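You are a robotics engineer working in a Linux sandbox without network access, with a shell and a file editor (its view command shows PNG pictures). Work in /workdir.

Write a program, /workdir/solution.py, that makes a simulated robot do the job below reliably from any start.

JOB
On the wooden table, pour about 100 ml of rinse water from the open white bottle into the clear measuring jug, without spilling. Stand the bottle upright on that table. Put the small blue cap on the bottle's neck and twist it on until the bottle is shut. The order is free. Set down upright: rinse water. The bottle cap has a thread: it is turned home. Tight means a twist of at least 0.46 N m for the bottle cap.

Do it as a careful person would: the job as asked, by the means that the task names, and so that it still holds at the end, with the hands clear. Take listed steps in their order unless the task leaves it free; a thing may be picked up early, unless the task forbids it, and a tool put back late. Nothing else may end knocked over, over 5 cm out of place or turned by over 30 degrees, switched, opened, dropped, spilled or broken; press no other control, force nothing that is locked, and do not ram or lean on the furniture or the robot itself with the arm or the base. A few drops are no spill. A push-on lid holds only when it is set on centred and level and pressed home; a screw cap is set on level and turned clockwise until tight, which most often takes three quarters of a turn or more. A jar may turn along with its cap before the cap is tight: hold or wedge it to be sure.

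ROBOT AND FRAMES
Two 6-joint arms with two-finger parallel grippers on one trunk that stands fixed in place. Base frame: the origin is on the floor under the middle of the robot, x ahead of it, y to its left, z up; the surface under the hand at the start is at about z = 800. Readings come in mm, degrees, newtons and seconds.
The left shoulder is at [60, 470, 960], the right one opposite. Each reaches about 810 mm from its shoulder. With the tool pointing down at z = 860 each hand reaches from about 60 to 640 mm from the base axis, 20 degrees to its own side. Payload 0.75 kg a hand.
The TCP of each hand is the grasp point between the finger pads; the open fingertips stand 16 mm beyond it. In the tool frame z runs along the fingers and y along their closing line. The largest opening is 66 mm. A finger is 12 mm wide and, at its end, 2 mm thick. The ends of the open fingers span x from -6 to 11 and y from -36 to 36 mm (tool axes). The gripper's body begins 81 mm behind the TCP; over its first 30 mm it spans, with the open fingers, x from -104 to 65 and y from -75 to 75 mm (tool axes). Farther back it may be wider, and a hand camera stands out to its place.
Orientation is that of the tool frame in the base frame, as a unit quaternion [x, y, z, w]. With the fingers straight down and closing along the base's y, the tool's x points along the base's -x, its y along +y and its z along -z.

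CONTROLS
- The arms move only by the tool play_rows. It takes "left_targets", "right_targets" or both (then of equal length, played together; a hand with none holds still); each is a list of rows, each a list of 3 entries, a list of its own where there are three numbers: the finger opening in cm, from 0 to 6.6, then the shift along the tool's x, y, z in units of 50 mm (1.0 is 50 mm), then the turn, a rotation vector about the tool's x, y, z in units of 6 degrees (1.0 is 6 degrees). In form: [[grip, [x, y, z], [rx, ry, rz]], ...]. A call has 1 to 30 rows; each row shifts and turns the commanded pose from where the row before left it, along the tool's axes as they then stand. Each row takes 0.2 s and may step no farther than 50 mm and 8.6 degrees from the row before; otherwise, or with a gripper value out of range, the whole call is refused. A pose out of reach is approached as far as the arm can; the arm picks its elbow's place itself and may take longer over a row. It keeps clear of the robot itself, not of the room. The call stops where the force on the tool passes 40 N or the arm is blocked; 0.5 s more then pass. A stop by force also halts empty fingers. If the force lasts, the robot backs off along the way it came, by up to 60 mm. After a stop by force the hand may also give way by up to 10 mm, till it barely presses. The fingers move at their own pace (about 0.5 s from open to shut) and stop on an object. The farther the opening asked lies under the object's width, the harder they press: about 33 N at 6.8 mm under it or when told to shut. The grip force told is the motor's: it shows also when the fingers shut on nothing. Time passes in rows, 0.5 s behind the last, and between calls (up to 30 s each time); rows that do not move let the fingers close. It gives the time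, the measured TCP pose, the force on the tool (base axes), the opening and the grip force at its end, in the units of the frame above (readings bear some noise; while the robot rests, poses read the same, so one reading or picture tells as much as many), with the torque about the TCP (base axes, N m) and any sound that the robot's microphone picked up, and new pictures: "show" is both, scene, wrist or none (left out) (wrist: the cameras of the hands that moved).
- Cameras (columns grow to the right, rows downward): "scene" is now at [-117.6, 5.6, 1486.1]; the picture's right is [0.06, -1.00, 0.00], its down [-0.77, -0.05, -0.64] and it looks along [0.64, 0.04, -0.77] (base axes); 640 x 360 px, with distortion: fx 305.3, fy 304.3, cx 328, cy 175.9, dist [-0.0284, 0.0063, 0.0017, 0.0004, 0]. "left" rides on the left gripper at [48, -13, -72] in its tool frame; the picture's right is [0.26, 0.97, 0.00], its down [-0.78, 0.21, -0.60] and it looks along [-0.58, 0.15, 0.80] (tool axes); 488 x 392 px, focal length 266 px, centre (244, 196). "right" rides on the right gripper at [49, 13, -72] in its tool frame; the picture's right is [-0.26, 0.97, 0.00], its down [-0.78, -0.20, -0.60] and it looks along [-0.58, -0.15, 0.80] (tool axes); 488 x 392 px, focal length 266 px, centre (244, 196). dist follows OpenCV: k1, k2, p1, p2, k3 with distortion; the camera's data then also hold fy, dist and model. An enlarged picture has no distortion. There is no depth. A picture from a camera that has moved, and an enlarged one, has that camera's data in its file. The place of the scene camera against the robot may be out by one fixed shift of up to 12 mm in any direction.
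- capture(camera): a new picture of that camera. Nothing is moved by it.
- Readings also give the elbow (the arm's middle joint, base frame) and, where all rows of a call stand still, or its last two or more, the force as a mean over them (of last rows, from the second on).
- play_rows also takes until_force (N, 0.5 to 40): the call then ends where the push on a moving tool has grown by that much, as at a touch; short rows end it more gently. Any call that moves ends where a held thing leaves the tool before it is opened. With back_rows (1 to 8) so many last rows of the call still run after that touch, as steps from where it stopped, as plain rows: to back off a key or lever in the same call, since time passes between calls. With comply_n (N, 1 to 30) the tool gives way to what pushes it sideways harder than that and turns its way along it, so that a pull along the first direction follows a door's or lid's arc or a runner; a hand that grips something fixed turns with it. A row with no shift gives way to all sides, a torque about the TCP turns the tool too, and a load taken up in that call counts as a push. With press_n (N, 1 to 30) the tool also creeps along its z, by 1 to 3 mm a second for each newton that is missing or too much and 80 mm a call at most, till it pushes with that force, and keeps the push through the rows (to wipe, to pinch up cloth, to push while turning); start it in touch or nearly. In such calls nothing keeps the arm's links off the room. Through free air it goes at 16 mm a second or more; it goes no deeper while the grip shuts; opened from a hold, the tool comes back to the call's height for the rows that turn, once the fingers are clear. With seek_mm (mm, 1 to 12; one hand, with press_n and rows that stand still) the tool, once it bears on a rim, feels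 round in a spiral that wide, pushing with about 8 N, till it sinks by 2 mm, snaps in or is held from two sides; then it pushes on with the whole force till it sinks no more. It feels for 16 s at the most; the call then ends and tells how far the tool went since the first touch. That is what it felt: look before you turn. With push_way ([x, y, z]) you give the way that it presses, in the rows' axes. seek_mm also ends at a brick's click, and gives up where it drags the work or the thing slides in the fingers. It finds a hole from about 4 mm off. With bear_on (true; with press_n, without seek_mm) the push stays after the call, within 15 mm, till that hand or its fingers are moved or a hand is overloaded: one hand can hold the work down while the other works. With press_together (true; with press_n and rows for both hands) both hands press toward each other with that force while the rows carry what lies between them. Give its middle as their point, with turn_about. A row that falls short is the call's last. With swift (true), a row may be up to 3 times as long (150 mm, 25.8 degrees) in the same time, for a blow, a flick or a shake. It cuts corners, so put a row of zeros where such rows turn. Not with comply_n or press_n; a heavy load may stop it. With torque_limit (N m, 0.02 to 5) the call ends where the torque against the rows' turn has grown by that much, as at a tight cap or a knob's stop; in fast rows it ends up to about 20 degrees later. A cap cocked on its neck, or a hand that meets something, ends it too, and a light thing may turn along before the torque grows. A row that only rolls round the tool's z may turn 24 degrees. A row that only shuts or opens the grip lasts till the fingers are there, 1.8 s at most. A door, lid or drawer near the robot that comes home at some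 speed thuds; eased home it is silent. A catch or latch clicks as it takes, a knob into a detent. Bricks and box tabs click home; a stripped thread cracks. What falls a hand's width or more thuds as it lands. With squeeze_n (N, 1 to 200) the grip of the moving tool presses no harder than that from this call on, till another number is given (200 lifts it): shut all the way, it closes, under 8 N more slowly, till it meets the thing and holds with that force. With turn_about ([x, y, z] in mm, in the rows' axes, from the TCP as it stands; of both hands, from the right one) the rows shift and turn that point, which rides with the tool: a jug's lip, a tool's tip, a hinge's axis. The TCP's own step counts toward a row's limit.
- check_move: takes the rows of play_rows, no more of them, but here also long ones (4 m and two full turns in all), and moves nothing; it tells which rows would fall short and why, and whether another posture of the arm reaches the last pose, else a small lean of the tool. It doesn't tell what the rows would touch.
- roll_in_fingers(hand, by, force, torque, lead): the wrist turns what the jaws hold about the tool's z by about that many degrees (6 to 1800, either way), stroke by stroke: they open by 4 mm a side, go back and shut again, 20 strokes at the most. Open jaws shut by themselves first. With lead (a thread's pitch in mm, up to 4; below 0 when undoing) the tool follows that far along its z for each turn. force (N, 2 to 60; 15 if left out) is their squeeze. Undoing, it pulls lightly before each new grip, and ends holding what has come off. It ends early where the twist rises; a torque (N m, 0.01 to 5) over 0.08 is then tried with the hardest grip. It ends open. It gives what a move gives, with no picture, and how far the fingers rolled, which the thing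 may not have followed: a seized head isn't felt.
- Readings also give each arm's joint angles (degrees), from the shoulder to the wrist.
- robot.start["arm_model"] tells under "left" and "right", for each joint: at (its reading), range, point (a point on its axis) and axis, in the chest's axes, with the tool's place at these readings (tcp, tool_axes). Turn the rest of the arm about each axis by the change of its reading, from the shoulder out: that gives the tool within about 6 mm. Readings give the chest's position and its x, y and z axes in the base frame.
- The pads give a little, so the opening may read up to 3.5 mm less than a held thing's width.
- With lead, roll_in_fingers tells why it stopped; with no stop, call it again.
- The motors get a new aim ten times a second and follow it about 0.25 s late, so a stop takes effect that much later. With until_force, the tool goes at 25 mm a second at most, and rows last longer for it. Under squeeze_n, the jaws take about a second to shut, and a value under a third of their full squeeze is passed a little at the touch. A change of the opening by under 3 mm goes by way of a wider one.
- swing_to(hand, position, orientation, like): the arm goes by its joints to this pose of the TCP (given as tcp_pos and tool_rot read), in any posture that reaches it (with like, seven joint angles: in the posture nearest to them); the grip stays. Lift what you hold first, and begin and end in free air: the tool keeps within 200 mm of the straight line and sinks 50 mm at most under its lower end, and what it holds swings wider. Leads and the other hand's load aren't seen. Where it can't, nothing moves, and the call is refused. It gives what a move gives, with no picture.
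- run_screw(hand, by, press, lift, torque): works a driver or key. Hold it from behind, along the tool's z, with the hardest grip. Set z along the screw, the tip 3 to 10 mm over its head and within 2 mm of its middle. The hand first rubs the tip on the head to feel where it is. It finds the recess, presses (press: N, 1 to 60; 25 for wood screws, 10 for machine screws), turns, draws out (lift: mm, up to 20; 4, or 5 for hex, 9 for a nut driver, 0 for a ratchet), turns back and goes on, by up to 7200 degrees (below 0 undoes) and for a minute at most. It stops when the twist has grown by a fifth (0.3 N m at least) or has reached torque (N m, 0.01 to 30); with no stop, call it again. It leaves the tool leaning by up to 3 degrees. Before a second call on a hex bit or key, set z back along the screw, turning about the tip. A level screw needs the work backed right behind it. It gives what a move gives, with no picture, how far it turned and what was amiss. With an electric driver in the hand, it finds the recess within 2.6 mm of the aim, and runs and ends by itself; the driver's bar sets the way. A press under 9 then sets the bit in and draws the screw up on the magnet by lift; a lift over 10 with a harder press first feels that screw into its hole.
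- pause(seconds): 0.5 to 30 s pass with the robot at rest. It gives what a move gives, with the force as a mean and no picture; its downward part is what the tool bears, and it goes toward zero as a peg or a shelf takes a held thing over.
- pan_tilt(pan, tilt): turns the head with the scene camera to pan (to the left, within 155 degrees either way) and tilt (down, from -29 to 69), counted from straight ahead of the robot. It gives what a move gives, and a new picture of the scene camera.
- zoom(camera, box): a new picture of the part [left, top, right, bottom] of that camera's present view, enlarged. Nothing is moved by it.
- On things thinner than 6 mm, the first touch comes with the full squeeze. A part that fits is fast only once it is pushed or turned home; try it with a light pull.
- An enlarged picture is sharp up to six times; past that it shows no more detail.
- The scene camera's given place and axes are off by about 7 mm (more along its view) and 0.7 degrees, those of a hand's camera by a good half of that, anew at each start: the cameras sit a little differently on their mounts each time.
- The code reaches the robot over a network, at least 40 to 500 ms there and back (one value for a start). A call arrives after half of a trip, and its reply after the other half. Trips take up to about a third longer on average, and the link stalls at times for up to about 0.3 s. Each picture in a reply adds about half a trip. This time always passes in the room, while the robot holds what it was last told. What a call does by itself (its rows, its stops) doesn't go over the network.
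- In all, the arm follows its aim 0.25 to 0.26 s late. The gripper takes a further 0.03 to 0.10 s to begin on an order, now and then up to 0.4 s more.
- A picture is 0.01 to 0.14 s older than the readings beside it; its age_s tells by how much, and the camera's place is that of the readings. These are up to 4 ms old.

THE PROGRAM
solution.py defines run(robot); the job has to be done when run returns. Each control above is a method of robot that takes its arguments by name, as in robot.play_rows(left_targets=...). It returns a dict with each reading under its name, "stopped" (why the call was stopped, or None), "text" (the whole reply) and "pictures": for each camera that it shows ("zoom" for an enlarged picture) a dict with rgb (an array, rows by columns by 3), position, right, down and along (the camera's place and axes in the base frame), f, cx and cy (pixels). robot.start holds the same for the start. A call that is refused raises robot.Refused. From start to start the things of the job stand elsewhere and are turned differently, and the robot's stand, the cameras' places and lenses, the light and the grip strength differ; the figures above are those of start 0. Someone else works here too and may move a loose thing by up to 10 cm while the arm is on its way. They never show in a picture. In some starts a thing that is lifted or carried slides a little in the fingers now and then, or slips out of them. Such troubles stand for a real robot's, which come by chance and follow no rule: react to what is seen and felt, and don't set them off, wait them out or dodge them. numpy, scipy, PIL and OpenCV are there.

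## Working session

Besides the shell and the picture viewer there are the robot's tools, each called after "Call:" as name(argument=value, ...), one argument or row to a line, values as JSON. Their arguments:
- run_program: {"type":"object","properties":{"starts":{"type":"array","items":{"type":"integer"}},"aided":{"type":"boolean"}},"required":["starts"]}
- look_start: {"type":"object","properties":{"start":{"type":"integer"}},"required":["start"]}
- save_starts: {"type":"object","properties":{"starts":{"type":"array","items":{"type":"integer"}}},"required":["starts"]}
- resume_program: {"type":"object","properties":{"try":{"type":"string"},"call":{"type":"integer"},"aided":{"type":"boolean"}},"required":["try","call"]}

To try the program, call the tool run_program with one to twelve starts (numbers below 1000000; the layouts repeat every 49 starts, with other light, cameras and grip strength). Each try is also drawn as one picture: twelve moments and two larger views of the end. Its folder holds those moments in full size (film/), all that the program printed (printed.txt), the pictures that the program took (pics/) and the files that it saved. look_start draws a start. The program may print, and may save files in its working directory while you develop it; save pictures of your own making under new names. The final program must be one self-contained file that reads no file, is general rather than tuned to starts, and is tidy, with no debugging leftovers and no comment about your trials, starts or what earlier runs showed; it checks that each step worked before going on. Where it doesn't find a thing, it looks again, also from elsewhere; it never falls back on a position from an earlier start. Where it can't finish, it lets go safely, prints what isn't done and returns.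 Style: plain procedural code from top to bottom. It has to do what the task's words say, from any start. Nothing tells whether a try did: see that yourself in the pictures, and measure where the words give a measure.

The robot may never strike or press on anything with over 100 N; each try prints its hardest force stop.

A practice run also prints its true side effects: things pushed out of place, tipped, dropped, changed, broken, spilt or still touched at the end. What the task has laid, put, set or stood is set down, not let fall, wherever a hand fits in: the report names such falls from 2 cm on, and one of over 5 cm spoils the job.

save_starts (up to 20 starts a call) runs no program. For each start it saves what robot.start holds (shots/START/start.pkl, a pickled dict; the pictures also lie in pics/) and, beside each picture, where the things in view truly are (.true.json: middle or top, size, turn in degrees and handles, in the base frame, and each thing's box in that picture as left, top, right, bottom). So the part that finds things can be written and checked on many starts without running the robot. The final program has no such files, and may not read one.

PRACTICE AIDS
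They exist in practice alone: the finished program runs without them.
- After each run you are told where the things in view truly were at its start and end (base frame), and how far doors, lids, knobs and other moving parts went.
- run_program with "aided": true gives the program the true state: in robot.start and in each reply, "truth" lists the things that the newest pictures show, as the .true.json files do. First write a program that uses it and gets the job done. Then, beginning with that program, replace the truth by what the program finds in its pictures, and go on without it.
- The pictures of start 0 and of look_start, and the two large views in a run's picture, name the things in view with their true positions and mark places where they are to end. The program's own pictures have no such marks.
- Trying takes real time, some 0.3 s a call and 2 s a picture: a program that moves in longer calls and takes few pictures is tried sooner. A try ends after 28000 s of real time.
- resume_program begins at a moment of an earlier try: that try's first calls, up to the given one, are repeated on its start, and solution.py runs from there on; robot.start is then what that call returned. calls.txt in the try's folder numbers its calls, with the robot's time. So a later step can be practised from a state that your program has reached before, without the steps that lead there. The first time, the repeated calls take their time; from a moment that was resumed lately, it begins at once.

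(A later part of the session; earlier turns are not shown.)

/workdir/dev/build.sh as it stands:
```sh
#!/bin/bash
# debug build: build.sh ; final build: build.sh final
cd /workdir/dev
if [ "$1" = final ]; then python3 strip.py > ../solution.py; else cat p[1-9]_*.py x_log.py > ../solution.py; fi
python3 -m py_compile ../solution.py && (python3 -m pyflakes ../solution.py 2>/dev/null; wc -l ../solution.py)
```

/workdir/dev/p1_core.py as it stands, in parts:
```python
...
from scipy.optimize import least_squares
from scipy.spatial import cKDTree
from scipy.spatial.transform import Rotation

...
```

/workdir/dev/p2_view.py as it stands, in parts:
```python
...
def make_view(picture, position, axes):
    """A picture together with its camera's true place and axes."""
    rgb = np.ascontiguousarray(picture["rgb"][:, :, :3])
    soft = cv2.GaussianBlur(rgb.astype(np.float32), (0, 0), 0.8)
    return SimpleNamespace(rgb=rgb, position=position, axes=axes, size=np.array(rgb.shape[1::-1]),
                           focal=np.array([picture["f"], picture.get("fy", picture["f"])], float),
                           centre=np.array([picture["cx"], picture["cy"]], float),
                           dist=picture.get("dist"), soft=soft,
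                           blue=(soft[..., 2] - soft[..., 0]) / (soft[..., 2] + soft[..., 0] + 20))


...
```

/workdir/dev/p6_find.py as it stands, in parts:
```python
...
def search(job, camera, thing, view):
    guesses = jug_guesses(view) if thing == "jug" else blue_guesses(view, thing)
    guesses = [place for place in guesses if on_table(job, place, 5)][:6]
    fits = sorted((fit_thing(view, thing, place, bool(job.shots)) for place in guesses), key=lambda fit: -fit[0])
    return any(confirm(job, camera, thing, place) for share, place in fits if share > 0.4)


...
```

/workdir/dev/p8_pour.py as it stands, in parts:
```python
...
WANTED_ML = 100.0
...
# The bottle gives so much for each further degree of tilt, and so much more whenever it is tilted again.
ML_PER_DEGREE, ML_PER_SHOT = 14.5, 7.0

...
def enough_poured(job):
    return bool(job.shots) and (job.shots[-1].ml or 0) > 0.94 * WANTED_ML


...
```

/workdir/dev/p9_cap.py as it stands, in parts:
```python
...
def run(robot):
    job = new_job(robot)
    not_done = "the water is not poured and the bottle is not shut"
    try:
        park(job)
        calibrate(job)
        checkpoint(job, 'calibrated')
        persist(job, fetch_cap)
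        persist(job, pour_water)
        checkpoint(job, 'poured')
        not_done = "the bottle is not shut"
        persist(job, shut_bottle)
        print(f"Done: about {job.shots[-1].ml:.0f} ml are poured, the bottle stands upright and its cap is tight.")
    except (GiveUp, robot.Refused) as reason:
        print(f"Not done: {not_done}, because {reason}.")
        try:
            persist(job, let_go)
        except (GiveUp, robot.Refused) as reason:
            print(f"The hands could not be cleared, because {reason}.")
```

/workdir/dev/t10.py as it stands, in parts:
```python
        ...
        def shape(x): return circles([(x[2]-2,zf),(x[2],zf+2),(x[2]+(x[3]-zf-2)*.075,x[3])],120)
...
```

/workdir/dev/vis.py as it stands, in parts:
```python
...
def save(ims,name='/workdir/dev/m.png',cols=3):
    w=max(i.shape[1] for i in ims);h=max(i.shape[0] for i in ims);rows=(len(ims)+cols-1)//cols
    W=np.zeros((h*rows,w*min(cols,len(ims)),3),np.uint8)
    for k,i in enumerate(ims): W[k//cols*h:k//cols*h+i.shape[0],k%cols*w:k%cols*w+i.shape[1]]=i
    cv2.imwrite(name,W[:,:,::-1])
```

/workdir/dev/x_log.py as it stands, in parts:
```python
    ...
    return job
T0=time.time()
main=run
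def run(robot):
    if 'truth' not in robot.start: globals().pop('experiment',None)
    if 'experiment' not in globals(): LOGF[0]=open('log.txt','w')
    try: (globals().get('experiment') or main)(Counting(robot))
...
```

```bash
cd /workdir/dev; cat chk.py | head -30; python3 chk.py; python3 - <<'E'
import glob,re,numpy as np
rows=[];fin=[]
for f in sorted(glob.glob('/workdir/runs/0[56]*/log.txt')):
    n=int(f.split('/')[-2][:3])
    if n<54: continue
    T=open(f).read()
    S=[l for l in T.split('\n') if l.startswith('SHOT')]
    C=[float(l.split()[1]) for l in T.split('\n') if l.startswith('  tilted')]
    if not S: continue
    sh=re.findall(r'tilt=([0-9.]+), cut_short=(\w+), ml=([0-9.]+)',S[-1])
    sh=[(float(a),b=='True',float(c)) for a,b,c in sh]
    fin.append(sh[-1][2])
    print(f.split('/')[-2],' '.join('%.1f/%.1f%s:%.0f'%(c,a,'!' if b else '',m) for c,(a,b,m) in zip(C,sh)))
    for i in range(1,len(sh)):
        if not sh[i][1] and not sh[i-1][1] and len(C)==len(sh) and abs(C[i]-82.6)>.01: rows.append((C[i]-sh[i-1][0],sh[i][0]-sh[i-1][0],sh[i-1][2],sh[i][2]-sh[i-1][2]))
fin=np.array(fin); print(len(fin),fin.mean(),fin.std(),np.percentile(fin,[0,5,25,50,75,95,100]))
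R=np.array(rows); np.save('/tmp/shots.npy',R)
for col in (0,1):
    A=np.c_[R[:,col],np.ones(len(R))]; x=np.linalg.lstsq(A,R[:,3],rcond=None)[0]; print(x,(A@x-R[:,3]).std())
E
```

```text
import json,pickle,numpy as np
def proj(p,P):
    d=np.array(P)-p['position']; x,y,z=d@p['right'],d@p['down'],d@p['along']
    x/=z;y/=z
    if 'dist' in p:
        k1,k2,p1,p2,k3=p['dist']; r2=x*x+y*y; g=1+k1*r2+k2*r2*r2
        x,y=x*g+2*p1*x*y+p2*(r2+2*x*x),y*g+p1*(r2+2*y*y)+2*p2*x*y
    return np.array([p['f']*x+p['cx'],p.get('fy',p['f'])*y+p['cy']])
for s in range(24):
    d=pickle.load(open(f'shots/{s}/start.pkl','rb'))
    out=f"{s:2d} L{np.round(d['left_tcp_pos'])} R{np.round(d['right_tcp_pos'])} op {d['left_opening']} {d['right_opening']} f {d['pictures']['scene']['f']:.0f} {d['pictures']['left']['f']:.0f} {d['pictures']['right']['f']:.0f} cam {np.round(d['pictures']['scene']['position'])}"
    for c in ['scene','left']:
        for t in json.load(open(f'shots/{s}/pics/000_{c}.true.json'))['things']:
            if t['name']=='bottle cap':
                b=t['box']; e=np.array([b[0]+b[2],b[1]+b[3]])/2-proj(d['pictures'][c],t['centre'])
                out+=f' {c} {np.round(e,1)}'
    print(out)
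d=pickle.load(open(f'shots/0/start.pkl','rb'))
for s in range(5):
  d=pickle.load(open(f'shots/{s}/start.pkl','rb'))
  for h in ['left','right']:
    m=d['arm_model'][h]; P=np.array(m['point'])
    print(h,P[1],np.round([np.linalg.norm(P[3]-P[1]),np.linalg.norm(P[5]-P[3]),np.linalg.norm(m['tcp']-P[5])],1), np.round(np.array(m['tool_axes'])@(m['tcp']-P[5]),1),np.round(np.array(m['tool_axes']).T@(m['tcp']-P[5]),1), d['chest position'], np.round(np.degrees(np.arcsin((P[3]-P[1])[2]/np.linalg.norm(P[3]-P[1]))),1), np.round(np.degrees(np.arcsin((P[5]-P[3])[2]/np.linalg.norm(P[5]-P[3]))),1), m['at'])
054_start30 81.5/81.9:43 82.6/83.1:82 82.6/83.1:92 83.2/83.2:99
054_start35 81.5/81.8:53 84.6/85.0:105
054_start37 81.5/81.8:44 85.2/85.3:103
054_start39 81.5/81.8:36 85.5/86.4:112
054_start40 81.5/81.7:54 84.4/84.9:107
054_start41 81.5/81.6:34 85.4/85.4:94
054_start42 81.5/81.7:41 85.3/85.5:103
054_start43 81.5/81.5:37 85.3/85.8:104
054_start47 81.5/81.9:51 84.8/85.0:102
054_start48 81.5/81.6:75 82.8/83.2:108
055_start30 81.5/81.4:46 84.6/85.1:97
055_start35 81.5/81.5:46 84.8/84.9:105
055_start37 81.5/81.5:35 85.3/85.1:91 85.2/85.2:101
055_start38 81.5/82.1:47 85.3/85.2:107
055_start39 81.5/81.8:41 85.4/85.7:104
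055_start40 81.5/81.7:52 84.5/84.4:102
055_start41 81.5/81.6:33 85.4/85.6:95
055_start42 81.5/81.7:36 85.5/85.8:99
055_start43 81.5/81.4:35 85.2/85.2:99
055_start45 81.5/81.5:23 85.3/85.4:84 86.0/86.4:108
055_start47 81.5/81.4:45 84.7/84.7:97
055_start48 81.5/81.8:51 84.6/84.5:102
056_start49 81.5/81.3:32 85.1/85.4:94
056_start50 81.5/82.0:77 83.1/83.0:102
056_start51 81.5/81.5:38 85.3/85.2:98
056_start52 81.5/81.7:34 85.5/85.6:100
056_start53 81.5/81.5:26 85.3/85.4:87 85.8/85.9:108
056_start54 81.5/81.5:35 85.3/85.3:99
056_start55 81.5/81.5:41 85.1/85.1:102
056_start56 81.5/82.0:46 85.2/85.5:107
056_start57 81.5/82.2:44 85.6/85.7:110
056_start58 81.5/81.7:45 85.0/85.3:101
056_start59 81.5/81.6:56 84.1/84.6:109
056_start60 81.5/81.8:53 84.6/85.1:109
059_start61 81.5/81.8:36 85.6/85.5:100
059_start62 81.5/81.7:50 84.6/85.1:108
059_start63 81.5/82.1:18 85.8/85.5:84 86.2/86.1:105
059_start64 81.5/81.5:45 84.8/85.2:101
059_start65 81.5/81.5:55 84.1/84.3:106
059_start66 81.5/81.7:44 85.1/85.4:108
059_start68 81.5/82.0:44 85.4/85.3:102
059_start70 81.5/81.6:31 85.4/85.3:91 82.6/82.6:91 83.1/82.8:90 83.3/83.2:90 83.7/83.5:90 84.0/84.0:92 84.5/84.8:93 85.3/85.2:104
059_start71 81.5/81.4:29 85.2/85.2:94
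059_start72 81.5/81.3:46 84.6/84.3:97
059_start73 81.5/81.5:20 85.3/85.5:82 86.3/86.2:104
059_start74 81.5/81.9:38 85.7/86.3:109
060_start75 81.5/81.7:45 84.9/85.0:101
060_start76 81.5/82.1:27 85.9/86.2:95
060_start77 81.5/81.9:25 85.7/86.0:94
060_start79 81.5/81.6:48 84.8/85.1:105
060_start80 81.5/81.4:33 85.2/85.1:88 85.4/85.6:107
060_start81 81.5/81.6:24 85.4/86.0:91 86.1/86.0:104
060_start82 81.5/81.4:56 84.0/84.1:100
060_start83 81.5/81.4:36 85.2/85.2:95
060_start84 81.5/81.4:23 85.2/85.3:90 85.5/85.7:105
060_start85 81.5/82.0:34 85.8/86.0:101
060_start86 81.5/81.4:34 85.2/85.2:100
060_start87 81.5/81.7:33 85.5/85.5:96
062_start88 81.5/81.9:42 85.4/85.5:102
062_start89 81.5/81.6:40 85.2/85.3:104
062_start90 81.5/81.8:49 84.8/84.9:104
062_start91 81.5/81.4:50 82.6/83.1:85 83.6/83.7:98
062_start92 81.5/81.8:72 83.2/83.2:100
062_start93 81.5/81.7:49 84.7/85.1:101
062_start94 81.5/81.7:30 85.5/85.5:93 85.7/85.7:106
062_start95 81.5/81.4:39 85.1/85.0:98
062_start96 81.5/82.2:45 85.5/85.6:103
062_start97 81.5/82.1:44 85.5/85.7:107
062_start98 81.5/82.5:63 84.5/84.7:104
062_start99 81.5/81.5:37 85.3/85.2:97
067_start100 81.5/81.7:60 83.9/83.7:93 83.8/83.9:107
067_start101 81.5/81.6:47 84.8/84.7:102
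067_start102 81.5/80.7!:19 80.7/80.9:41 84.4/84.7:101
067_start103 81.5/81.3:23 85.1/85.1:76 86.3/86.5:108
067_start104 81.5/81.6:22 85.4/85.4:81 86.2/86.5:107
067_start105 81.5/81.6:36 85.4/85.5:97
067_start106 81.5/81.6:36 85.4/85.6:99
067_start116 81.5/81.7:36 85.5/85.4:100
067_start118 81.5/81.6:36 85.4/85.6:100
067_start127 81.5/81.7:32 85.5/85.5:94 85.6/85.8:106
067_start128 81.5/81.4:47 84.6/84.7:107
067_start146 81.5/81.5:43 85.0/85.2:101
82 102.35532742541284 4.340659643953095 [ 94.00734712  94.63977821  99.47523356 101.98749253 106.08368808
 108.81330637 112.32874604]
[14.97231547  7.45261   ] 5.268589992329954
[14.6318309   6.59848918] 4.424294302915329Traceback (most recent call last):
  File "/workdir/dev/chk.py", line 10, in <module>
    d=pickle.load(open(f'shots/{s}/start.pkl','rb'))
                  ~~~~^^^^^^^^^^^^^^^^^^^^^^^^^^^^^
FileNotFoundError: [Errno 2] No such file or directory: 'shots/0/start.pkl'
```

```bash
cd /workdir/dev; sed -i 's/^ML_PER_DEGREE, ML_PER_SHOT = 14.5, 7.0/ML_PER_DEGREE, ML_PER_SHOT = 15.0, 8.5/; s/> 0.94 \* WANTED_ML/> 0.93 * WANTED_ML/' p8_pour.py; grep -n -E "ML_PER_DEGREE, |0.93 \* W" p8_pour.py; ./build.sh final; cat > lint.py <<'E'
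import ast,builtins,symtable
src=open('/workdir/solution.py').read(); tree=ast.parse(src)
loads={n.id for n in ast.walk(tree) if isinstance(n,ast.Name) and isinstance(n.ctx,ast.Load)}
top=set()
for n in tree.body:
    if isinstance(n,(ast.FunctionDef,ast.ClassDef)):
        if n.name in top: print('twice',n.name)
        top.add(n.name)
    elif isinstance(n,ast.Assign): top|={m.id for t in n.targets for m in ast.walk(t) if isinstance(m,ast.Name)}
    elif isinstance(n,(ast.Import,ast.ImportFrom)): top|={a.asname or a.name for a in n.names}
print('unused top',top-loads-{'run'})
def walk(t):
    for s in t.get_symbols():
        if s.is_global() and s.is_referenced() and s.get_name() not in top and not hasattr(builtins,s.get_name()): print('undefined',t.get_name(),s.get_name())
        if t.get_type()=='function' and s.is_local() and s.get_name() in top: print('shadows',t.get_name(),s.get_name())
    for c in t.get_children(): walk(c)
walk(symtable.symtable(src,'s','exec'))
for f in ast.walk(tree):
    if isinstance(f,ast.FunctionDef):
        L={n.id for n in ast.walk(f) if isinstance(n,ast.Name) and isinstance(n.ctx,ast.Load)}
        S={n.id for n in ast.walk(f) if isinstance(n,ast.Name) and isinstance(n.ctx,ast.Store)}|{a.arg for a in f.args.args}
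        if S-L-{'_'}: print('unused in',f.name,S-L-{'_'})
attrs={n.attr for n in ast.walk(tree) if isinstance(n,ast.Attribute) and isinstance(n.ctx,ast.Load)}
kw={k.arg for n in ast.walk(tree) if isinstance(n,ast.Call) and getattr(n.func,'id','')=='SimpleNamespace' for k in n.keywords if k.arg}
print('unread fields',kw-attrs); print('long',[i for i,l in enumerate(src.split('\n'),1) if len(l)>120 or l!=l.rstrip()])
E
python3 lint.py; sed -n 1225,1480p ../solution.py
```

```text
146:ML_PER_DEGREE, ML_PER_SHOT = 15.0, 8.5
172:    return bool(job.shots) and (job.shots[-1].ml or 0) > 0.93 * WANTED_ML
1864 ../solution.py
unused top {'cKDTree'}
undefined top a
unread fields {'rgb'}
long []
            plans.append(SimpleNamespace(ease=min(reach, 1.5 * hold.ease, 4 * grip.ease), hold=hold, grip=grip))
    return easiest(plans)


# ---------------------------------------------------------------- handling the bottle

def rise_clear(job, hand):
    """Open the hand, and lift it above everything on the table."""
    job.arms[hand].mouth = job.arms[hand].cap = None
    set_grip(job, hand, WIDE_OPEN)
    tcp, axes = tool_pose(job, hand)
    if axes[2, 2] < -0.5:
        clear = tcp + Z * 40
        high = np.r_[tcp[:2], max(TABLE + OVER_NECK, clear[2])] - toward(heading(tcp - SHOULDER[hand])) * 80
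    else:
        clear = np.r_[tcp[:2], max(TABLE + OVER_MOUTH, tcp[2])]
        high = np.r_[tcp[:2], TABLE + HIGH] - toward(heading(axes[:, 2])) * 40
    glide(job, hand, [(clear, axes)], mm=12, free=False)
    glide(job, hand, [(high, axes)])


def reach_round_bottle(job, hand, yaw, height):
    """Come down on the bottle, watching it, until the fingers are round it at a height. False if things have moved."""
    arm, axes = job.arms[hand], from_side(yaw)
    travel(job, hand, posture(hand, *side_approach(job.places["bottle"], yaw)[0]))
    if has_moved(job, "jug") or has_moved(job, "cap"):
        return False
    mouth = sight(job, hand, "bottle", np.r_[job.places["bottle"][:2], arm.table + BOTTLE_HEIGHT], 0.5)
    if mouth is None:
        return False
    for level, within in ((OVER_MOUTH, 3.0), (NECK_GRIP, 1.5)):
        goal = mouth + Z * (level - BOTTLE_HEIGHT)
        glide(job, hand, [(goal, axes)], mm=15)
        settle(job, hand, goal, axes, within)
        mouth = sight(job, hand, "bottle", mouth, 2.0)
        if mouth is None:
            rise_clear(job, hand)
            return False
    job.places["bottle"], arm.table = np.r_[mouth[:2], TABLE], mouth[2] - BOTTLE_HEIGHT
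    for level in (NECK_GRIP + height) / 2, height:
        settle(job, hand, mouth + Z * (level - BOTTLE_HEIGHT), axes, 1.2, tries=5)
    return True


def slide_in_fingers(job, hand):
    """Note where the bottle now sits in the hand. Returns how far it has slid down."""
    arm = job.arms[hand]
    tcp, axes = tool_pose(job, hand)
    guess = arm.mouth * X
    view = look_at(job, hand, tcp + axes @ (guess - X * 18), 42)
    view = placed(view, HELD_AXES.T @ (arm.eye - guess), HELD_AXES.T @ arm.eye_axes)
    pose, share = best_fit(view, held_ring_edges, [[0, 0, -slide, 0, 0] for slide in (0, 14)], [0.5, 1.5, 10, 0.5, 0.5],
                           (12, 4, 1.5, 0.7))
    if share > 0.4:
        arm.mouth = guess + HELD_AXES @ pose[:3]
    else:
        wait(job, 0.5)
        if opening(job, hand) < 29:
            # The fingers are on the very rim.
            arm.mouth = -3 * X
    return HELD_MOUTH[0] - arm.mouth[0]


def held_at(job, hand, yaw, lift):
    """The tool pose that holds the bottle upright, so far above its place on the table."""
    arm = job.arms[hand]
    return carry_pose(np.r_[job.places["bottle"][:2], arm.table], yaw, lift, arm.mouth)


def set_down(job, hand):
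    """Lower the bottle, upright, until the table bears it, and let go."""
    yaw = heading(tool_pose(job, hand)[1][:, 2])
    if tool_pose(job, hand)[0][2] > held_at(job, hand, yaw, 12)[0][2]:
        glide(job, hand, [held_at(job, hand, yaw, 9)], mm=8)
        settle(job, hand, *held_at(job, hand, yaw, 8), 3.0, tries=3)
    for depth in (6, 11, 16, 21):
        stopped = glide(job, hand, [held_at(job, hand, yaw, -depth)], mm=4, free=False)
        above = tool_pose(job, hand)[0][2] - held_at(job, hand, yaw, 0)[0][2]
        if stopped or above + depth > 8 and above < 4:
            break
    rise_clear(job, hand)


def carry_on(job, plan):
    """Carry the held bottle low over the table, in stages. False if it has slid and was set down again.

    Where the arm is too far stretched to lift the bottle, it trails lightly on the table.
    """
    hand, start = plan.hand, job.places["bottle"]
    stages = int(distance(start, plan.end.place) / 100) + 1
    for stage in range(stages + 1):
        job.places["bottle"] = start + (plan.end.place - start) * stage / stages
        tcp, axes = held_at(job, hand, plan.grip.yaw + (plan.end.yaw - plan.grip.yaw) * stage / stages, CARRY_LIFT)
        lifted = strength(hand, tcp, axes) > CAN_LIFT
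        for attempt in range(3):
            glide(job, hand, [(tcp, axes)], mm=15 if stage and not attempt else 8, degrees=5, free=lifted)
            if slide_in_fingers(job, hand) > 8:
                job.places["bottle"] = np.r_[tool_pose(job, hand)[0][:2], TABLE]
                set_down(job, hand)
                return False
            if not lifted or tool_pose(job, hand)[0][2] > tcp[2] - 6:
                break
    return True


def carry(job, plan):
    """Pick the bottle up by its neck and carry it as planned. False if it is not held at the end."""
    hand = plan.hand
    if not reach_round_bottle(job, hand, plan.grip.yaw, NECK_GRIP):
        return False
    set_grip(job, hand, 0)
    if 28.5 < opening(job, hand) < 32.5:
        job.arms[hand].mouth = HELD_MOUTH
        if abs(slide_in_fingers(job, hand)) <= 3 and not has_moved(job, "jug"):
            return carry_on(job, plan)
    rise_clear(job, hand)
    return False


def improve_place(job, merit):
    """Move the bottle if its place has little merit (0 to 1) and there is a better one. Returns whether it tried."""
    start = job.places["bottle"]
    present = merit(start)
    if present > 0.3:
        return False
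    grips = {hand: side_grips(job, hand, start) for hand in HANDS}
    plan = plan_move(job, grips, lambda place: merit(place) if distance(place, start) > 25 else 0.0)
    if max(plan.ease, present) <= 0:
        plan = plan_move(job, grips, lambda place: (distance(start, MIDWAY) - distance(place, MIDWAY) - 30) / 150)
    if plan.ease > 1.5 * present and carry(job, plan):
        set_down(job, plan.hand)
    return plan.ease > 1.5 * present


# ---------------------------------------------------------------- pouring

WANTED_ML = 100.0
# The bottle sags differently in each grip, so a new grip starts at a tilt at which no grip gives too much.
FIRST_TILT, SAFE_TILT = 81.5, 82.6
SHOT_SECONDS, MOST_SHOTS = 3.0, 24
# The bottle gives so much for each further degree of tilt, and so much more whenever it is tilted again.
ML_PER_DEGREE, ML_PER_SHOT = 15.0, 8.5


def measure_shot(job, camera):
    """Note what the jug holds after the last shot, once the water is still. False if the camera does not show it."""
    readings = []
    for count in range(6):
        wait(job, 1.5)
        jug = job.places["jug"]
        view = look_at(job, camera, jug + Z * 10, 65)
        share, _, ml = fit_water(view, jug)
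        if share > 0.5:
            readings.append(max(ml, 0))
        elif fit_jug_foot(view, jug)[0] > 0.7:
            readings.append(0)
        if len(readings) > 1 and abs(readings[-1] - readings[-2]) < 3 or count == 2 and not readings:
            break
    if readings:
        job.shots[-1].ml = np.mean(readings[-2:])
    return bool(readings)


def enough_poured(job):
    return bool(job.shots) and (job.shots[-1].ml or 0) > 0.93 * WANTED_ML


def next_tilt(shots):
    """The tilt for the next shot, from what the last ones left in the jug."""
    if not shots:
        return FIRST_TILT
    last = shots[-1]
    if last.cut_short:
        return last.tilt
    was_dry = len(shots) > 1 and last.ml < shots[-2].ml + 3
    more = (WANTED_ML - last.ml - ML_PER_SHOT) / ML_PER_DEGREE
    return min(last.tilt + np.clip(more, 0.7 if was_dry else 0.1, 3.8), STEEPEST[2])


def tilt_of(job, hand):
    return np.degrees(np.arccos(tool_pose(job, hand)[1][2, 0]))


def pour_shot(job, hand, sense, tilt):
    """Roll the bottle to a tilt for a moment, or only until the fingers feel it slide."""
    width = opening(job, hand)
    roll(job, hand, sense * (tilt_of(job, hand) - tilt), 2.0)
    end = job.now["clock"] + SHOT_SECONDS
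    while job.now["clock"] < end and opening(job, hand) > width - 0.6:
        if tilt_of(job, hand) < tilt - 0.25:
            roll(job, hand, sense * (tilt_of(job, hand) - tilt) * 0.6)
        else:
            wait(job, 0.5)
    job.shots.append(SimpleNamespace(tilt=tilt_of(job, hand), cut_short=job.now["clock"] < end, ml=None))
    roll(job, hand, sense * (tilt_of(job, hand) - WAITING[2]), 4.0)


def swing_bottle(job, hand, poses):
    """Move the held bottle through poses. The strain of a stretched arm may read as a push: it then goes on slowly."""
    for pose in poses:
        if all(glide(job, hand, [pose], mm=mm, degrees=4) for mm in (11, 6, 3, 3, 3, 3)):
            raise GiveUp(f"the {hand} arm was blocked")


def draw_back(job, hand, plan, halfway):
    """Bring the tilted bottle back from the jug to its place, upright.

    The shoulder of a stretched arm cannot lift it. There the wrist alone swivels it closer first.
    """
    tcp, axes = tool_pose(job, hand)
    wrist, upright = tcp - axes[:, 2] * WRIST_TO_TCP, held_at(job, hand, plan.yaw, CARRY_LIFT)
    turns = [turn(Z * -plan.sense * 33 * t) @ axes @ turn(Z * plan.sense * 27 * t) for t in eased(9)]
    swivel = [(wrist + turned[:, 2] * WRIST_TO_TCP, turned) for turned in turns]
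    if strength(hand, tcp, axes) < 0.9 and ease(job, hand, swivel[4:] + [upright], posts_but(job.places, "bottle"),
                                                job.arms[hand].mouth, other_balls(job, hand)) > 0:
        follow(job, hand, [joints(job, hand)] + [posture(hand, *pose) for pose in swivel])
    else:
        swing_bottle(job, hand, [halfway])
    swing_bottle(job, hand, [upright])


def pour_shots(job, hand, plan, attempt):
    """Pour shot by shot until the jug holds enough, or until the grip or the jug has shifted."""
    jug, arm = job.places["jug"], job.arms[hand]

    def ready(most_slide, jug_must_show):
        return (slide_in_fingers(job, hand) < most_slide + attempt / 4 and (locate(job, "jug") or not jug_must_show)
                and distance(job.places["jug"], jug) < MOVED)

    travel(job, other(hand), plan.watching)
    if not ready(3.0, False):
        return
    halfway, waiting = pour_poses(np.r_[jug[:2], arm.table], plan, [HALFWAY, WAITING], arm.mouth)
    swing_bottle(job, hand, [halfway, waiting])
    settle(job, hand, *waiting, 7.0, tries=3)
    steepest = SAFE_TILT
    while not enough_poured(job) and len(job.shots) < MOST_SHOTS and ready(4.2, attempt % 2 == 0):
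        pour_shot(job, hand, plan.sense, min(next_tilt(job.shots), steepest))
        steepest = STEEPEST[2]
        if not measure_shot(job, plan.watcher):
            break
    draw_back(job, hand, plan, halfway)


def pour_water(job):
    """Pour the water and stand the bottle down again, if possible where it can be capped."""
    for attempt in range(20):
        find(job, "bottle", "jug")
        if job.shots and job.shots[-1].ml is None and not (
                measure_shot(job, "scene") or look_around(job, job.places["jug"], partial(measure_shot, job))):
            raise GiveUp("the water in the jug could not be measured")
        if enough_poured(job):
            return
        ways = {hand: pours(job, hand) for hand in HANDS}
        best = easiest(ways["left"] + ways["right"])
        if best.ease <= 0 or len(job.shots) >= MOST_SHOTS:
```

```bash
cd /workdir/dev; python3 - <<'E'
import glob,re,numpy as np
for f in sorted(glob.glob('/workdir/runs/06[027]*/log.txt')):
    L=[l for l in open(f) if l.startswith('  twist ')]
    if not L: continue
    T=np.array([[float(l.split()[1]),float(l.split()[2]),float(re.search(r'\[(.*?)\]',l).group(1).split(',')[2])] for l in L])
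    k=np.where(np.diff(np.r_[1e9,T[:,0]])<0)[0][-1]; T=T[k:]
    base=np.median(T[:12],0)
    print(f.split('/')[-2],'turn',T[-1,0],'capper',T[-1,1],'free',round(base[1],2),'net',round(T[-1,1]-base[1],2),'holder net',round(T[-1,2]-base[2],2), T[-6:,1])
E
```

```text
060_start75 turn 272.0 capper 0.91 free 0.1 net 0.81 holder net -0.46 [0.08 0.43 0.61 0.74 0.7  0.91]
060_start76 turn 262.0 capper 0.78 free 0.08 net 0.7 holder net -0.34 [0.06 0.08 0.08 0.37 0.52 0.78]
060_start77 turn 277.0 capper 0.86 free 0.08 net 0.78 holder net -0.8 [0.44 0.61 0.65 0.77 0.59 0.86]
060_start79 turn 262.0 capper 0.86 free 0.08 net 0.78 holder net -0.61 [0.11 0.09 0.15 0.56 0.62 0.86]
060_start80 turn 267.0 capper 0.9 free 0.07 net 0.83 holder net -0.49 [0.07 0.05 0.36 0.54 0.7  0.9 ]
060_start81 turn 277.0 capper 0.8 free 0.09 net 0.71 holder net -0.88 [0.4  0.51 0.64 0.63 0.57 0.8 ]
060_start82 turn 272.0 capper 0.87 free 0.09 net 0.78 holder net -0.53 [0.08 0.44 0.55 0.62 0.76 0.87]
060_start84 turn 267.0 capper 0.86 free 0.07 net 0.79 holder net -0.36 [0.06 0.07 0.46 0.62 0.75 0.86]
060_start85 turn 272.0 capper 0.81 free 0.08 net 0.73 holder net -0.44 [0.02 0.34 0.52 0.65 0.68 0.81]
060_start86 turn 272.0 capper 0.87 free 0.09 net 0.78 holder net -0.33 [0.11 0.53 0.67 0.66 0.75 0.87]
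060_start87 turn 267.0 capper 0.8 free 0.06 net 0.74 holder net -0.34 [0.07 0.06 0.43 0.6  0.75 0.8 ]
062_start88 turn 262.0 capper 0.78 free 0.08 net 0.7 holder net -0.5 [0.1  0.06 0.06 0.44 0.58 0.78]
062_start89 turn 267.0 capper 0.82 free 0.08 net 0.74 holder net -0.53 [0.11 0.09 0.37 0.53 0.7  0.82]
062_start90 turn 272.0 capper 0.78 free 0.1 net 0.68 holder net -0.32 [0.13 0.41 0.52 0.65 0.73 0.78]
062_start91 turn 267.0 capper 0.85 free 0.07 net 0.78 holder net -0.74 [0.08 0.11 0.36 0.58 0.71 0.85]
062_start92 turn 267.0 capper 0.8 free 0.08 net 0.72 holder net -0.78 [0.08 0.1  0.43 0.47 0.73 0.8 ]
062_start93 turn 287.0 capper 0.72 free 0.1 net 0.62 holder net -0.26 [0.56 0.77 0.59 0.32 0.31 0.72]
062_start94 turn 296.0 capper 0.91 free 0.09 net 0.82 holder net -0.84 [0.24 0.64 0.74 0.76 0.67 0.91]
062_start95 turn 282.0 capper 0.81 free 0.08 net 0.73 holder net -0.48 [0.49 0.58 0.68 0.74 0.53 0.81]
062_start96 turn 267.0 capper 0.83 free 0.1 net 0.73 holder net -0.66 [0.04 0.07 0.34 0.52 0.74 0.83]
062_start97 turn 282.0 capper 0.79 free 0.09 net 0.7 holder net -0.31 [0.54 0.54 0.62 0.71 0.77 0.79]
062_start98 turn 267.0 capper 0.82 free 0.1 net 0.72 holder net -0.77 [0.07 0.12 0.43 0.54 0.75 0.82]
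062_start99 turn 277.0 capper 0.87 free 0.08 net 0.78 holder net -0.8 [0.45 0.58 0.66 0.62 0.76 0.87]
067_start100 turn 267.0 capper 0.8 free 0.08 net 0.72 holder net -0.44 [0.11 0.09 0.43 0.57 0.65 0.8 ]
067_start101 turn 267.0 capper 0.85 free 0.06 net 0.8 holder net -0.42 [0.09 0.09 0.47 0.59 0.66 0.85]
067_start102 turn 262.0 capper 0.82 free 0.08 net 0.74 holder net -0.26 [0.09 0.09 0.09 0.47 0.68 0.82]
067_start103 turn 282.0 capper 0.88 free 0.08 net 0.8 holder net -0.44 [0.46 0.59 0.69 0.66 0.68 0.88]
067_start104 turn 277.0 capper 0.88 free 0.08 net 0.8 holder net -1.16 [0.35 0.51 0.65 0.71 0.41 0.88]
067_start105 turn 272.0 capper 0.82 free 0.09 net 0.73 holder net -0.38 [0.08 0.39 0.56 0.53 0.73 0.82]
067_start106 turn 272.0 capper 0.85 free 0.08 net 0.76 holder net -0.56 [0.11 0.42 0.55 0.65 0.76 0.85]
067_start116 turn 267.0 capper 0.85 free 0.07 net 0.78 holder net -0.4 [0.1  0.09 0.44 0.61 0.74 0.85]
067_start118 turn 282.0 capper 0.92 free 0.07 net 0.85 holder net -0.73 [0.62 0.5  0.64 0.49 0.55 0.92]
067_start127 turn 282.0 capper 0.81 free 0.09 net 0.72 holder net -0.4 [0.4  0.56 0.54 0.35 0.72 0.81]
067_start128 turn 267.0 capper 0.83 free 0.08 net 0.74 holder net -0.51 [0.03 0.07 0.41 0.55 0.7  0.83]
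067_start146 turn 277.0 capper 0.87 free 0.09 net 0.78 holder net -0.61 [0.43 0.58 0.76 0.63 0.78 0.87]
```

```bash
cd /workdir/dev; python3 - <<'E'
def sub(f,a,b):
    s=open(f).read(); assert s.count(a)==1,(f,a); open(f,'w').write(s.replace(a,b))
sub('p1_core.py','from scipy.spatial import cKDTree\n','')
sub('p2_view.py','''    rgb = np.ascontiguousarray(picture["rgb"][:, :, :3])
    soft = cv2.GaussianBlur(rgb.astype(np.float32), (0, 0), 0.8)
    return SimpleNamespace(rgb=rgb, position=position, axes=axes, size=np.array(rgb.shape[1::-1]),
''','''    soft = cv2.GaussianBlur(np.ascontiguousarray(picture["rgb"][:, :, :3], np.float32), (0, 0), 0.8)
    return SimpleNamespace(position=position, axes=axes, size=np.array(soft.shape[1::-1]),
''')
sub('x_log.py','T0=time.time()\n','''T0=time.time()
_make_view=make_view
def make_view(picture,position,axes):
    v=_make_view(picture,position,axes); v.rgb=np.ascontiguousarray(picture["rgb"][:, :, :3]); return v
''')
sub('p8_pour.py','WANTED_ML = 100.0\n','LEAST_ML, WANTED_ML, MOST_ML = 93.0, 100.0, 115.0\n')
sub('p8_pour.py','> 0.93 * WANTED_ML','> LEAST_ML')
sub('p9_cap.py','''        print(f"Done: about {job.shots[-1].ml:.0f} ml are poured, the bottle stands upright and its cap is tight.")
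''','''        poured = job.shots[-1].ml
        verdict = "Done" if poured < MOST_ML else "Not done, because the jug holds too much"
        print(f"{verdict}: about {poured:.0f} ml are poured, the bottle stands upright and its cap is tight.")
''')
E
./build.sh final; python3 lint.py; python3 mock.py 2 0 7 18 30; grep -n -E '#|"""' ../solution.py | grep -i -E "start[s ]|trial|run |tries|seen in|earlier|observ" ; tail -50 ../solution.py; mkdir -p old/c14; cp p[1-9]_*.py old/c14/; cp ../solution.py old/c14/solution_final.py
```

```text
1864 ../solution.py
unused top set()
undefined top a
unread fields set()
long []
0 Done: about 96 ml are poured, the bottle stands upright and  | t 238 calls 124 cpu 4 gap 20 jug grips 2 1 ['slide bottle', 'slide bottle']
7 Done: about 96 ml are poured, the bottle stands upright and  | t 387 calls 187 cpu 6 gap 14 jug grips 5 1 ['slide bottle', 'slide bottle', 'slide bottle']
18 Done: about 97 ml are poured, the bottle stands upright and  | t 415 calls 199 cpu 5 gap 15 jug grips 4 2 ['slide bottle', 'slide bottle', 'slide cap']
30 Done: about 96 ml are poured, the bottle stands upright and  | t 272 calls 141 cpu 5 gap 15 jug grips 3 1 []
110:    """Fractions from 0 to 1 that start and end softly, none of them over 1 / steps apart."""
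1360:# The bottle sags differently in each grip, so a new grip starts at a tilt at which no grip gives too much.

def new_job(robot):
    start = robot.start
    return SimpleNamespace(robot=robot, now=start, scene_error=np.zeros(6), places={}, shots=[], cap_upturned=False,
                           arms={hand: new_arm(start, hand) for hand in HANDS},
                           lenses={name: make_view(picture, None, None) for name, picture in start["pictures"].items()})


def let_go(job):
    """Put down what the hands hold, and draw them back."""
    for hand in HANDS:
        if job.arms[hand].cap is not None:
            lay_cap(job, hand)
        elif job.arms[hand].mouth is not None:
            set_down(job, hand)
    for hand in sorted(HANDS, key=lambda hand: -tool_pose(job, hand)[0][2]):
        if job.arms[hand].grip == 0 or tool_pose(job, hand)[0][2] < TABLE + OVER_NECK:
            release(job, hand)
        park(job, [hand])


def persist(job, step):
    """Do a step, and begin it anew whenever something has slipped out of a hand."""
    for _ in range(12):
        try:
            return step(job)
        except Dropped:
            let_go(job)
    raise GiveUp("things kept slipping out of the hand")


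def run(robot):
    job = new_job(robot)
    not_done = "the water is not poured and the bottle is not shut"
    try:
        park(job)
        calibrate(job)
        persist(job, fetch_cap)
        persist(job, pour_water)
        not_done = "the bottle is not shut"
        persist(job, shut_bottle)
        poured = job.shots[-1].ml
        verdict = "Done" if poured < MOST_ML else "Not done, because the jug holds too much"
        print(f"{verdict}: about {poured:.0f} ml are poured, the bottle stands upright and its cap is tight.")
    except (GiveUp, robot.Refused) as reason:
        print(f"Not done: {not_done}, because {reason}.")
        try:
            persist(job, let_go)
        except (GiveUp, robot.Refused) as reason:
            print(f"The hands could not be cleared, because {reason}.")
```

Call:
run_program(
  starts=[107,108,109,110,111,112,113,114,115,117,119,120],
)

```text
start 107: the program ran to its end; ended at 358 s after 238 calls; force stops 0; side effects: none; picture: runs/068_start107/film.png
truly, at the start (base frame, mm): rinse water bottle middle [454.0, 57.0, 894.0], turned -112.0 degrees; measuring jug middle [452.0, -138.0, 872.0], turned -15.0 degrees; ring stand top [900.0, 50.0, 800.0], turned -90.0 degrees; bottle cap middle [470.0, 180.0, 808.0], turned -90.0 degrees
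truly, at the end (base frame, mm): rinse water bottle middle [324.0, 86.0, 894.0], turned -101.0 degrees; measuring jug middle [452.0, -138.0, 872.0], turned -15.0 degrees; ring stand top [900.0, 50.0, 800.0], turned -90.0 degrees; bottle cap middle [324.0, 86.0, 984.0], turned -1.0 degrees
Done: about 96 ml are poured, the bottle stands upright and its cap is tight.

start 108: the program ran to its end; ended at 382 s after 248 calls; force stops 0; side effects: none; picture: runs/068_start108/film.png
truly, at the start (base frame, mm): rinse water bottle middle [489.0, -91.0, 894.0], turned 55.0 degrees; measuring jug middle [504.0, -303.0, 872.0], turned -88.0 degrees; ring stand top [900.0, 50.0, 800.0], turned -90.0 degrees; bottle cap middle [470.0, 180.0, 808.0], turned -90.0 degrees
truly, at the end (base frame, mm): rinse water bottle middle [324.0, 73.0, 894.0], turned 78.0 degrees; measuring jug middle [504.0, -303.0, 872.0], turned -88.0 degrees; ring stand top [900.0, 50.0, 800.0], turned -90.0 degrees; bottle cap middle [324.0, 73.0, 984.0], turned 1.0 degrees
Done: about 95 ml are poured, the bottle stands upright and its cap is tight.

start 109: the program ran to its end; ended at 402 s after 259 calls; force stops 0; side effects: none; picture: runs/068_start109/film.png
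truly, at the start (base frame, mm): rinse water bottle middle [544.0, 67.0, 894.0], turned -163.0 degrees; measuring jug middle [621.0, -202.0, 872.0], turned -16.0 degrees; ring stand top [950.0, 50.0, 800.0], turned -90.0 degrees; bottle cap middle [520.0, 180.0, 808.0], turned -90.0 degrees
truly, at the end (base frame, mm): rinse water bottle middle [374.0, 129.0, 894.0], turned -146.0 degrees; measuring jug middle [621.0, -202.0, 872.0], turned -16.0 degrees; ring stand top [950.0, 50.0, 800.0], turned -90.0 degrees; bottle cap middle [374.0, 129.0, 984.0], turned -2.0 degrees
Done: about 102 ml are poured, the bottle stands upright and its cap is tight.

start 110: the program ran to its end; ended at 449 s after 262 calls; force stops 0; side effects: none; picture: runs/068_start110/film.png
truly, at the start (base frame, mm): rinse water bottle middle [626.0, -32.0, 894.0], turned 175.0 degrees; measuring jug middle [498.0, -166.0, 872.0], turned -87.0 degrees; ring stand top [850.0, 50.0, 800.0], turned -90.0 degrees; bottle cap middle [420.0, 180.0, 808.0], turned -90.0 degrees
truly, at the end (base frame, mm): rinse water bottle middle [317.0, 83.0, 894.0], turned 171.0 degrees; measuring jug middle [498.0, -166.0, 872.0], turned -87.0 degrees; ring stand top [850.0, 50.0, 800.0], turned -90.0 degrees; bottle cap middle [317.0, 83.0, 984.0], turned 2.0 degrees
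Done: about 95 ml are poured, the bottle stands upright and its cap is tight.

start 111: the program ran to its end; ended at 490 s after 320 calls; force stops 0; side effects: none; picture: runs/068_start111/film.png
truly, at the start (base frame, mm): rinse water bottle middle [482.0, -24.0, 894.0], turned 76.0 degrees; measuring jug middle [428.0, -195.0, 872.0], turned 154.0 degrees; ring stand top [900.0, 100.0, 800.0], turned -90.0 degrees; bottle cap middle [470.0, 230.0, 808.0], turned -90.0 degrees
truly, at the end (base frame, mm): rinse water bottle middle [323.0, 84.0, 894.0], turned 95.0 degrees; measuring jug middle [428.0, -195.0, 872.0], turned 155.0 degrees; ring stand top [900.0, 100.0, 800.0], turned -90.0 degrees; bottle cap middle [323.0, 84.0, 984.0], turned -6.0 degrees
Done: about 104 ml are poured, the bottle stands upright and its cap is tight.

start 112: the program ran to its end; ended at 453 s after 302 calls; force stops 0; side effects: none; picture: runs/068_start112/film.png
truly, at the start (base frame, mm): rinse water bottle middle [536.0, 79.0, 894.0], turned -85.0 degrees; measuring jug middle [670.0, -219.0, 872.0], turned -153.0 degrees; ring stand top [850.0, 50.0, 800.0], turned -90.0 degrees; bottle cap middle [420.0, 180.0, 808.0], turned -90.0 degrees
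truly, at the end (base frame, mm): rinse water bottle middle [322.0, 88.0, 894.0], turned -64.0 degrees; measuring jug middle [670.0, -219.0, 872.0], turned -153.0 degrees; ring stand top [850.0, 50.0, 800.0], turned -90.0 degrees; bottle cap middle [322.0, 88.0, 984.0], turned 1.0 degrees
Done: about 107 ml are poured, the bottle stands upright and its cap is tight.

start 113: the program ran to its end; ended at 492 s after 254 calls; force stops 0; side effects: none; picture: runs/068_start113/film.png
truly, at the start (base frame, mm): rinse water bottle middle [453.0, 149.0, 894.0], turned -51.0 degrees; measuring jug middle [384.0, -107.0, 872.0], turned 149.0 degrees; ring stand top [850.0, 150.0, 800.0], turned -90.0 degrees; bottle cap middle [420.0, 280.0, 808.0], turned -90.0 degrees
truly, at the end (base frame, mm): rinse water bottle middle [395.0, 119.0, 894.0], turned -48.0 degrees; measuring jug middle [384.0, -107.0, 872.0], turned 149.0 degrees; ring stand top [850.0, 150.0, 800.0], turned -90.0 degrees; bottle cap middle [395.0, 119.0, 984.0], turned 1.0 degrees
Done: about 98 ml are poured, the bottle stands upright and its cap is tight.

start 114: the program ran to its end; ended at 403 s after 255 calls; force stops 0; side effects: none; picture: runs/068_start114/film.png
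truly, at the start (base frame, mm): rinse water bottle middle [461.0, 34.0, 894.0], turned -179.0 degrees; measuring jug middle [608.0, -298.0, 872.0], turned -116.0 degrees; ring stand top [900.0, 50.0, 800.0], turned -90.0 degrees; bottle cap middle [470.0, 180.0, 808.0], turned -90.0 degrees
truly, at the end (base frame, mm): rinse water bottle middle [328.0, 96.0, 894.0], turned -177.0 degrees; measuring jug middle [608.0, -298.0, 872.0], turned -116.0 degrees; ring stand top [900.0, 50.0, 800.0], turned -90.0 degrees; bottle cap middle [328.0, 96.0, 984.0], turned -4.0 degrees
Done: about 97 ml are poured, the bottle stands upright and its cap is tight.

start 115: the program ran to its end; ended at 397 s after 251 calls; force stops 0; side effects: none; picture: runs/068_start115/film.png
truly, at the start (base frame, mm): rinse water bottle middle [333.0, 88.0, 894.0], turned -170.0 degrees; measuring jug middle [411.0, -171.0, 872.0], turned 73.0 degrees; ring stand top [950.0, 100.0, 800.0], turned -90.0 degrees; bottle cap middle [520.0, 230.0, 808.0], turned -90.0 degrees
truly, at the end (base frame, mm): rinse water bottle middle [377.0, 121.0, 894.0], turned -150.0 degrees; measuring jug middle [411.0, -171.0, 872.0], turned 73.0 degrees; ring stand top [950.0, 100.0, 800.0], turned -90.0 degrees; bottle cap middle [377.0, 121.0, 984.0], turned 2.0 degrees
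Done: about 98 ml are poured, the bottle stands upright and its cap is tight.

start 117: the program ran to its end; ended at 579 s after 293 calls; force stops 0; side effects: none; picture: runs/068_start117/film.png
truly, at the start (base frame, mm): rinse water bottle middle [341.0, 59.0, 894.0], turned 61.0 degrees; measuring jug middle [405.0, -296.0, 872.0], turned -110.0 degrees; ring stand top [950.0, 50.0, 800.0], turned -90.0 degrees; bottle cap middle [520.0, 180.0, 808.0], turned -90.0 degrees
truly, at the end (base frame, mm): rinse water bottle middle [375.0, 130.0, 894.0], turned 102.0 degrees; measuring jug middle [405.0, -296.0, 872.0], turned -110.0 degrees; ring stand top [950.0, 50.0, 800.0], turned -90.0 degrees; bottle cap middle [375.0, 130.0, 984.0], turned 4.0 degrees
Done: about 103 ml are poured, the bottle stands upright and its cap is tight.

start 119: the program ran to its end; ended at 650 s after 440 calls; force stops 2, the hardest at 40 N; side effects: none; picture: runs/068_start119/film.png
truly, at the start (base frame, mm): rinse water bottle middle [584.0, 75.0, 894.0], turned 132.0 degrees; measuring jug middle [473.0, -119.0, 872.0], turned 121.0 degrees; ring stand top [850.0, 50.0, 800.0], turned -90.0 degrees; bottle cap middle [420.0, 180.0, 808.0], turned -90.0 degrees
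truly, at the end (base frame, mm): rinse water bottle middle [322.0, 97.0, 894.0], turned 117.0 degrees; measuring jug middle [473.0, -119.0, 872.0], turned 122.0 degrees; ring stand top [850.0, 50.0, 800.0], turned -90.0 degrees; bottle cap middle [322.0, 97.0, 984.0], turned 46.0 degrees
Done: about 94 ml are poured, the bottle stands upright and its cap is tight.

start 120: the program ran to its end; ended at 395 s after 255 calls; force stops 0; side effects: none; picture: runs/068_start120/film.png
truly, at the start (base frame, mm): rinse water bottle middle [458.0, 121.0, 894.0], turned 20.0 degrees; measuring jug middle [585.0, -40.0, 872.0], turned -9.0 degrees; ring stand top [1000.0, 100.0, 800.0], turned -90.0 degrees; bottle cap middle [570.0, 230.0, 808.0], turned -90.0 degrees
truly, at the end (base frame, mm): rinse water bottle middle [427.0, 151.0, 894.0], turned 21.0 degrees; measuring jug middle [585.0, -40.0, 872.0], turned -9.0 degrees; ring stand top [1000.0, 100.0, 800.0], turned -90.0 degrees; bottle cap middle [427.0, 151.0, 984.0], turned 4.0 degrees
Done: about 110 ml are poured, the bottle stands upright and its cap is tight.
```

```bash
cd /workdir; ls runs/068_start119; grep -n -i -E "stop|left the" runs/068_*/calls.txt | cut -c1-260; head -5 runs/068_start119/calls.txt; cd dev; python3 - <<'E'
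from v import *
ims=[]
for r in sorted(glob.glob('/workdir/runs/068_*')):
    f=sorted(glob.glob(r+'/film/*.png'))[-1]
    i=cv2.imread(f)[:,:,::-1]
    c=cv2.resize(i[120:280,215:475],None,fx=2,fy=2,interpolation=cv2.INTER_CUBIC).copy()
    cv2.putText(c,r[-3:],(5,20),0,0.7,(255,0,0),2); ims.append(c)
save(ims,cols=3)
E
```

```text
calls.txt
film
film.png
pics
printed.txt
solution.py
1 3.6 s play_rows
2 4.5 s swing_to
3 5.5 s pause
4 9.8 s play_rows
5 10.6 s swing_to
```

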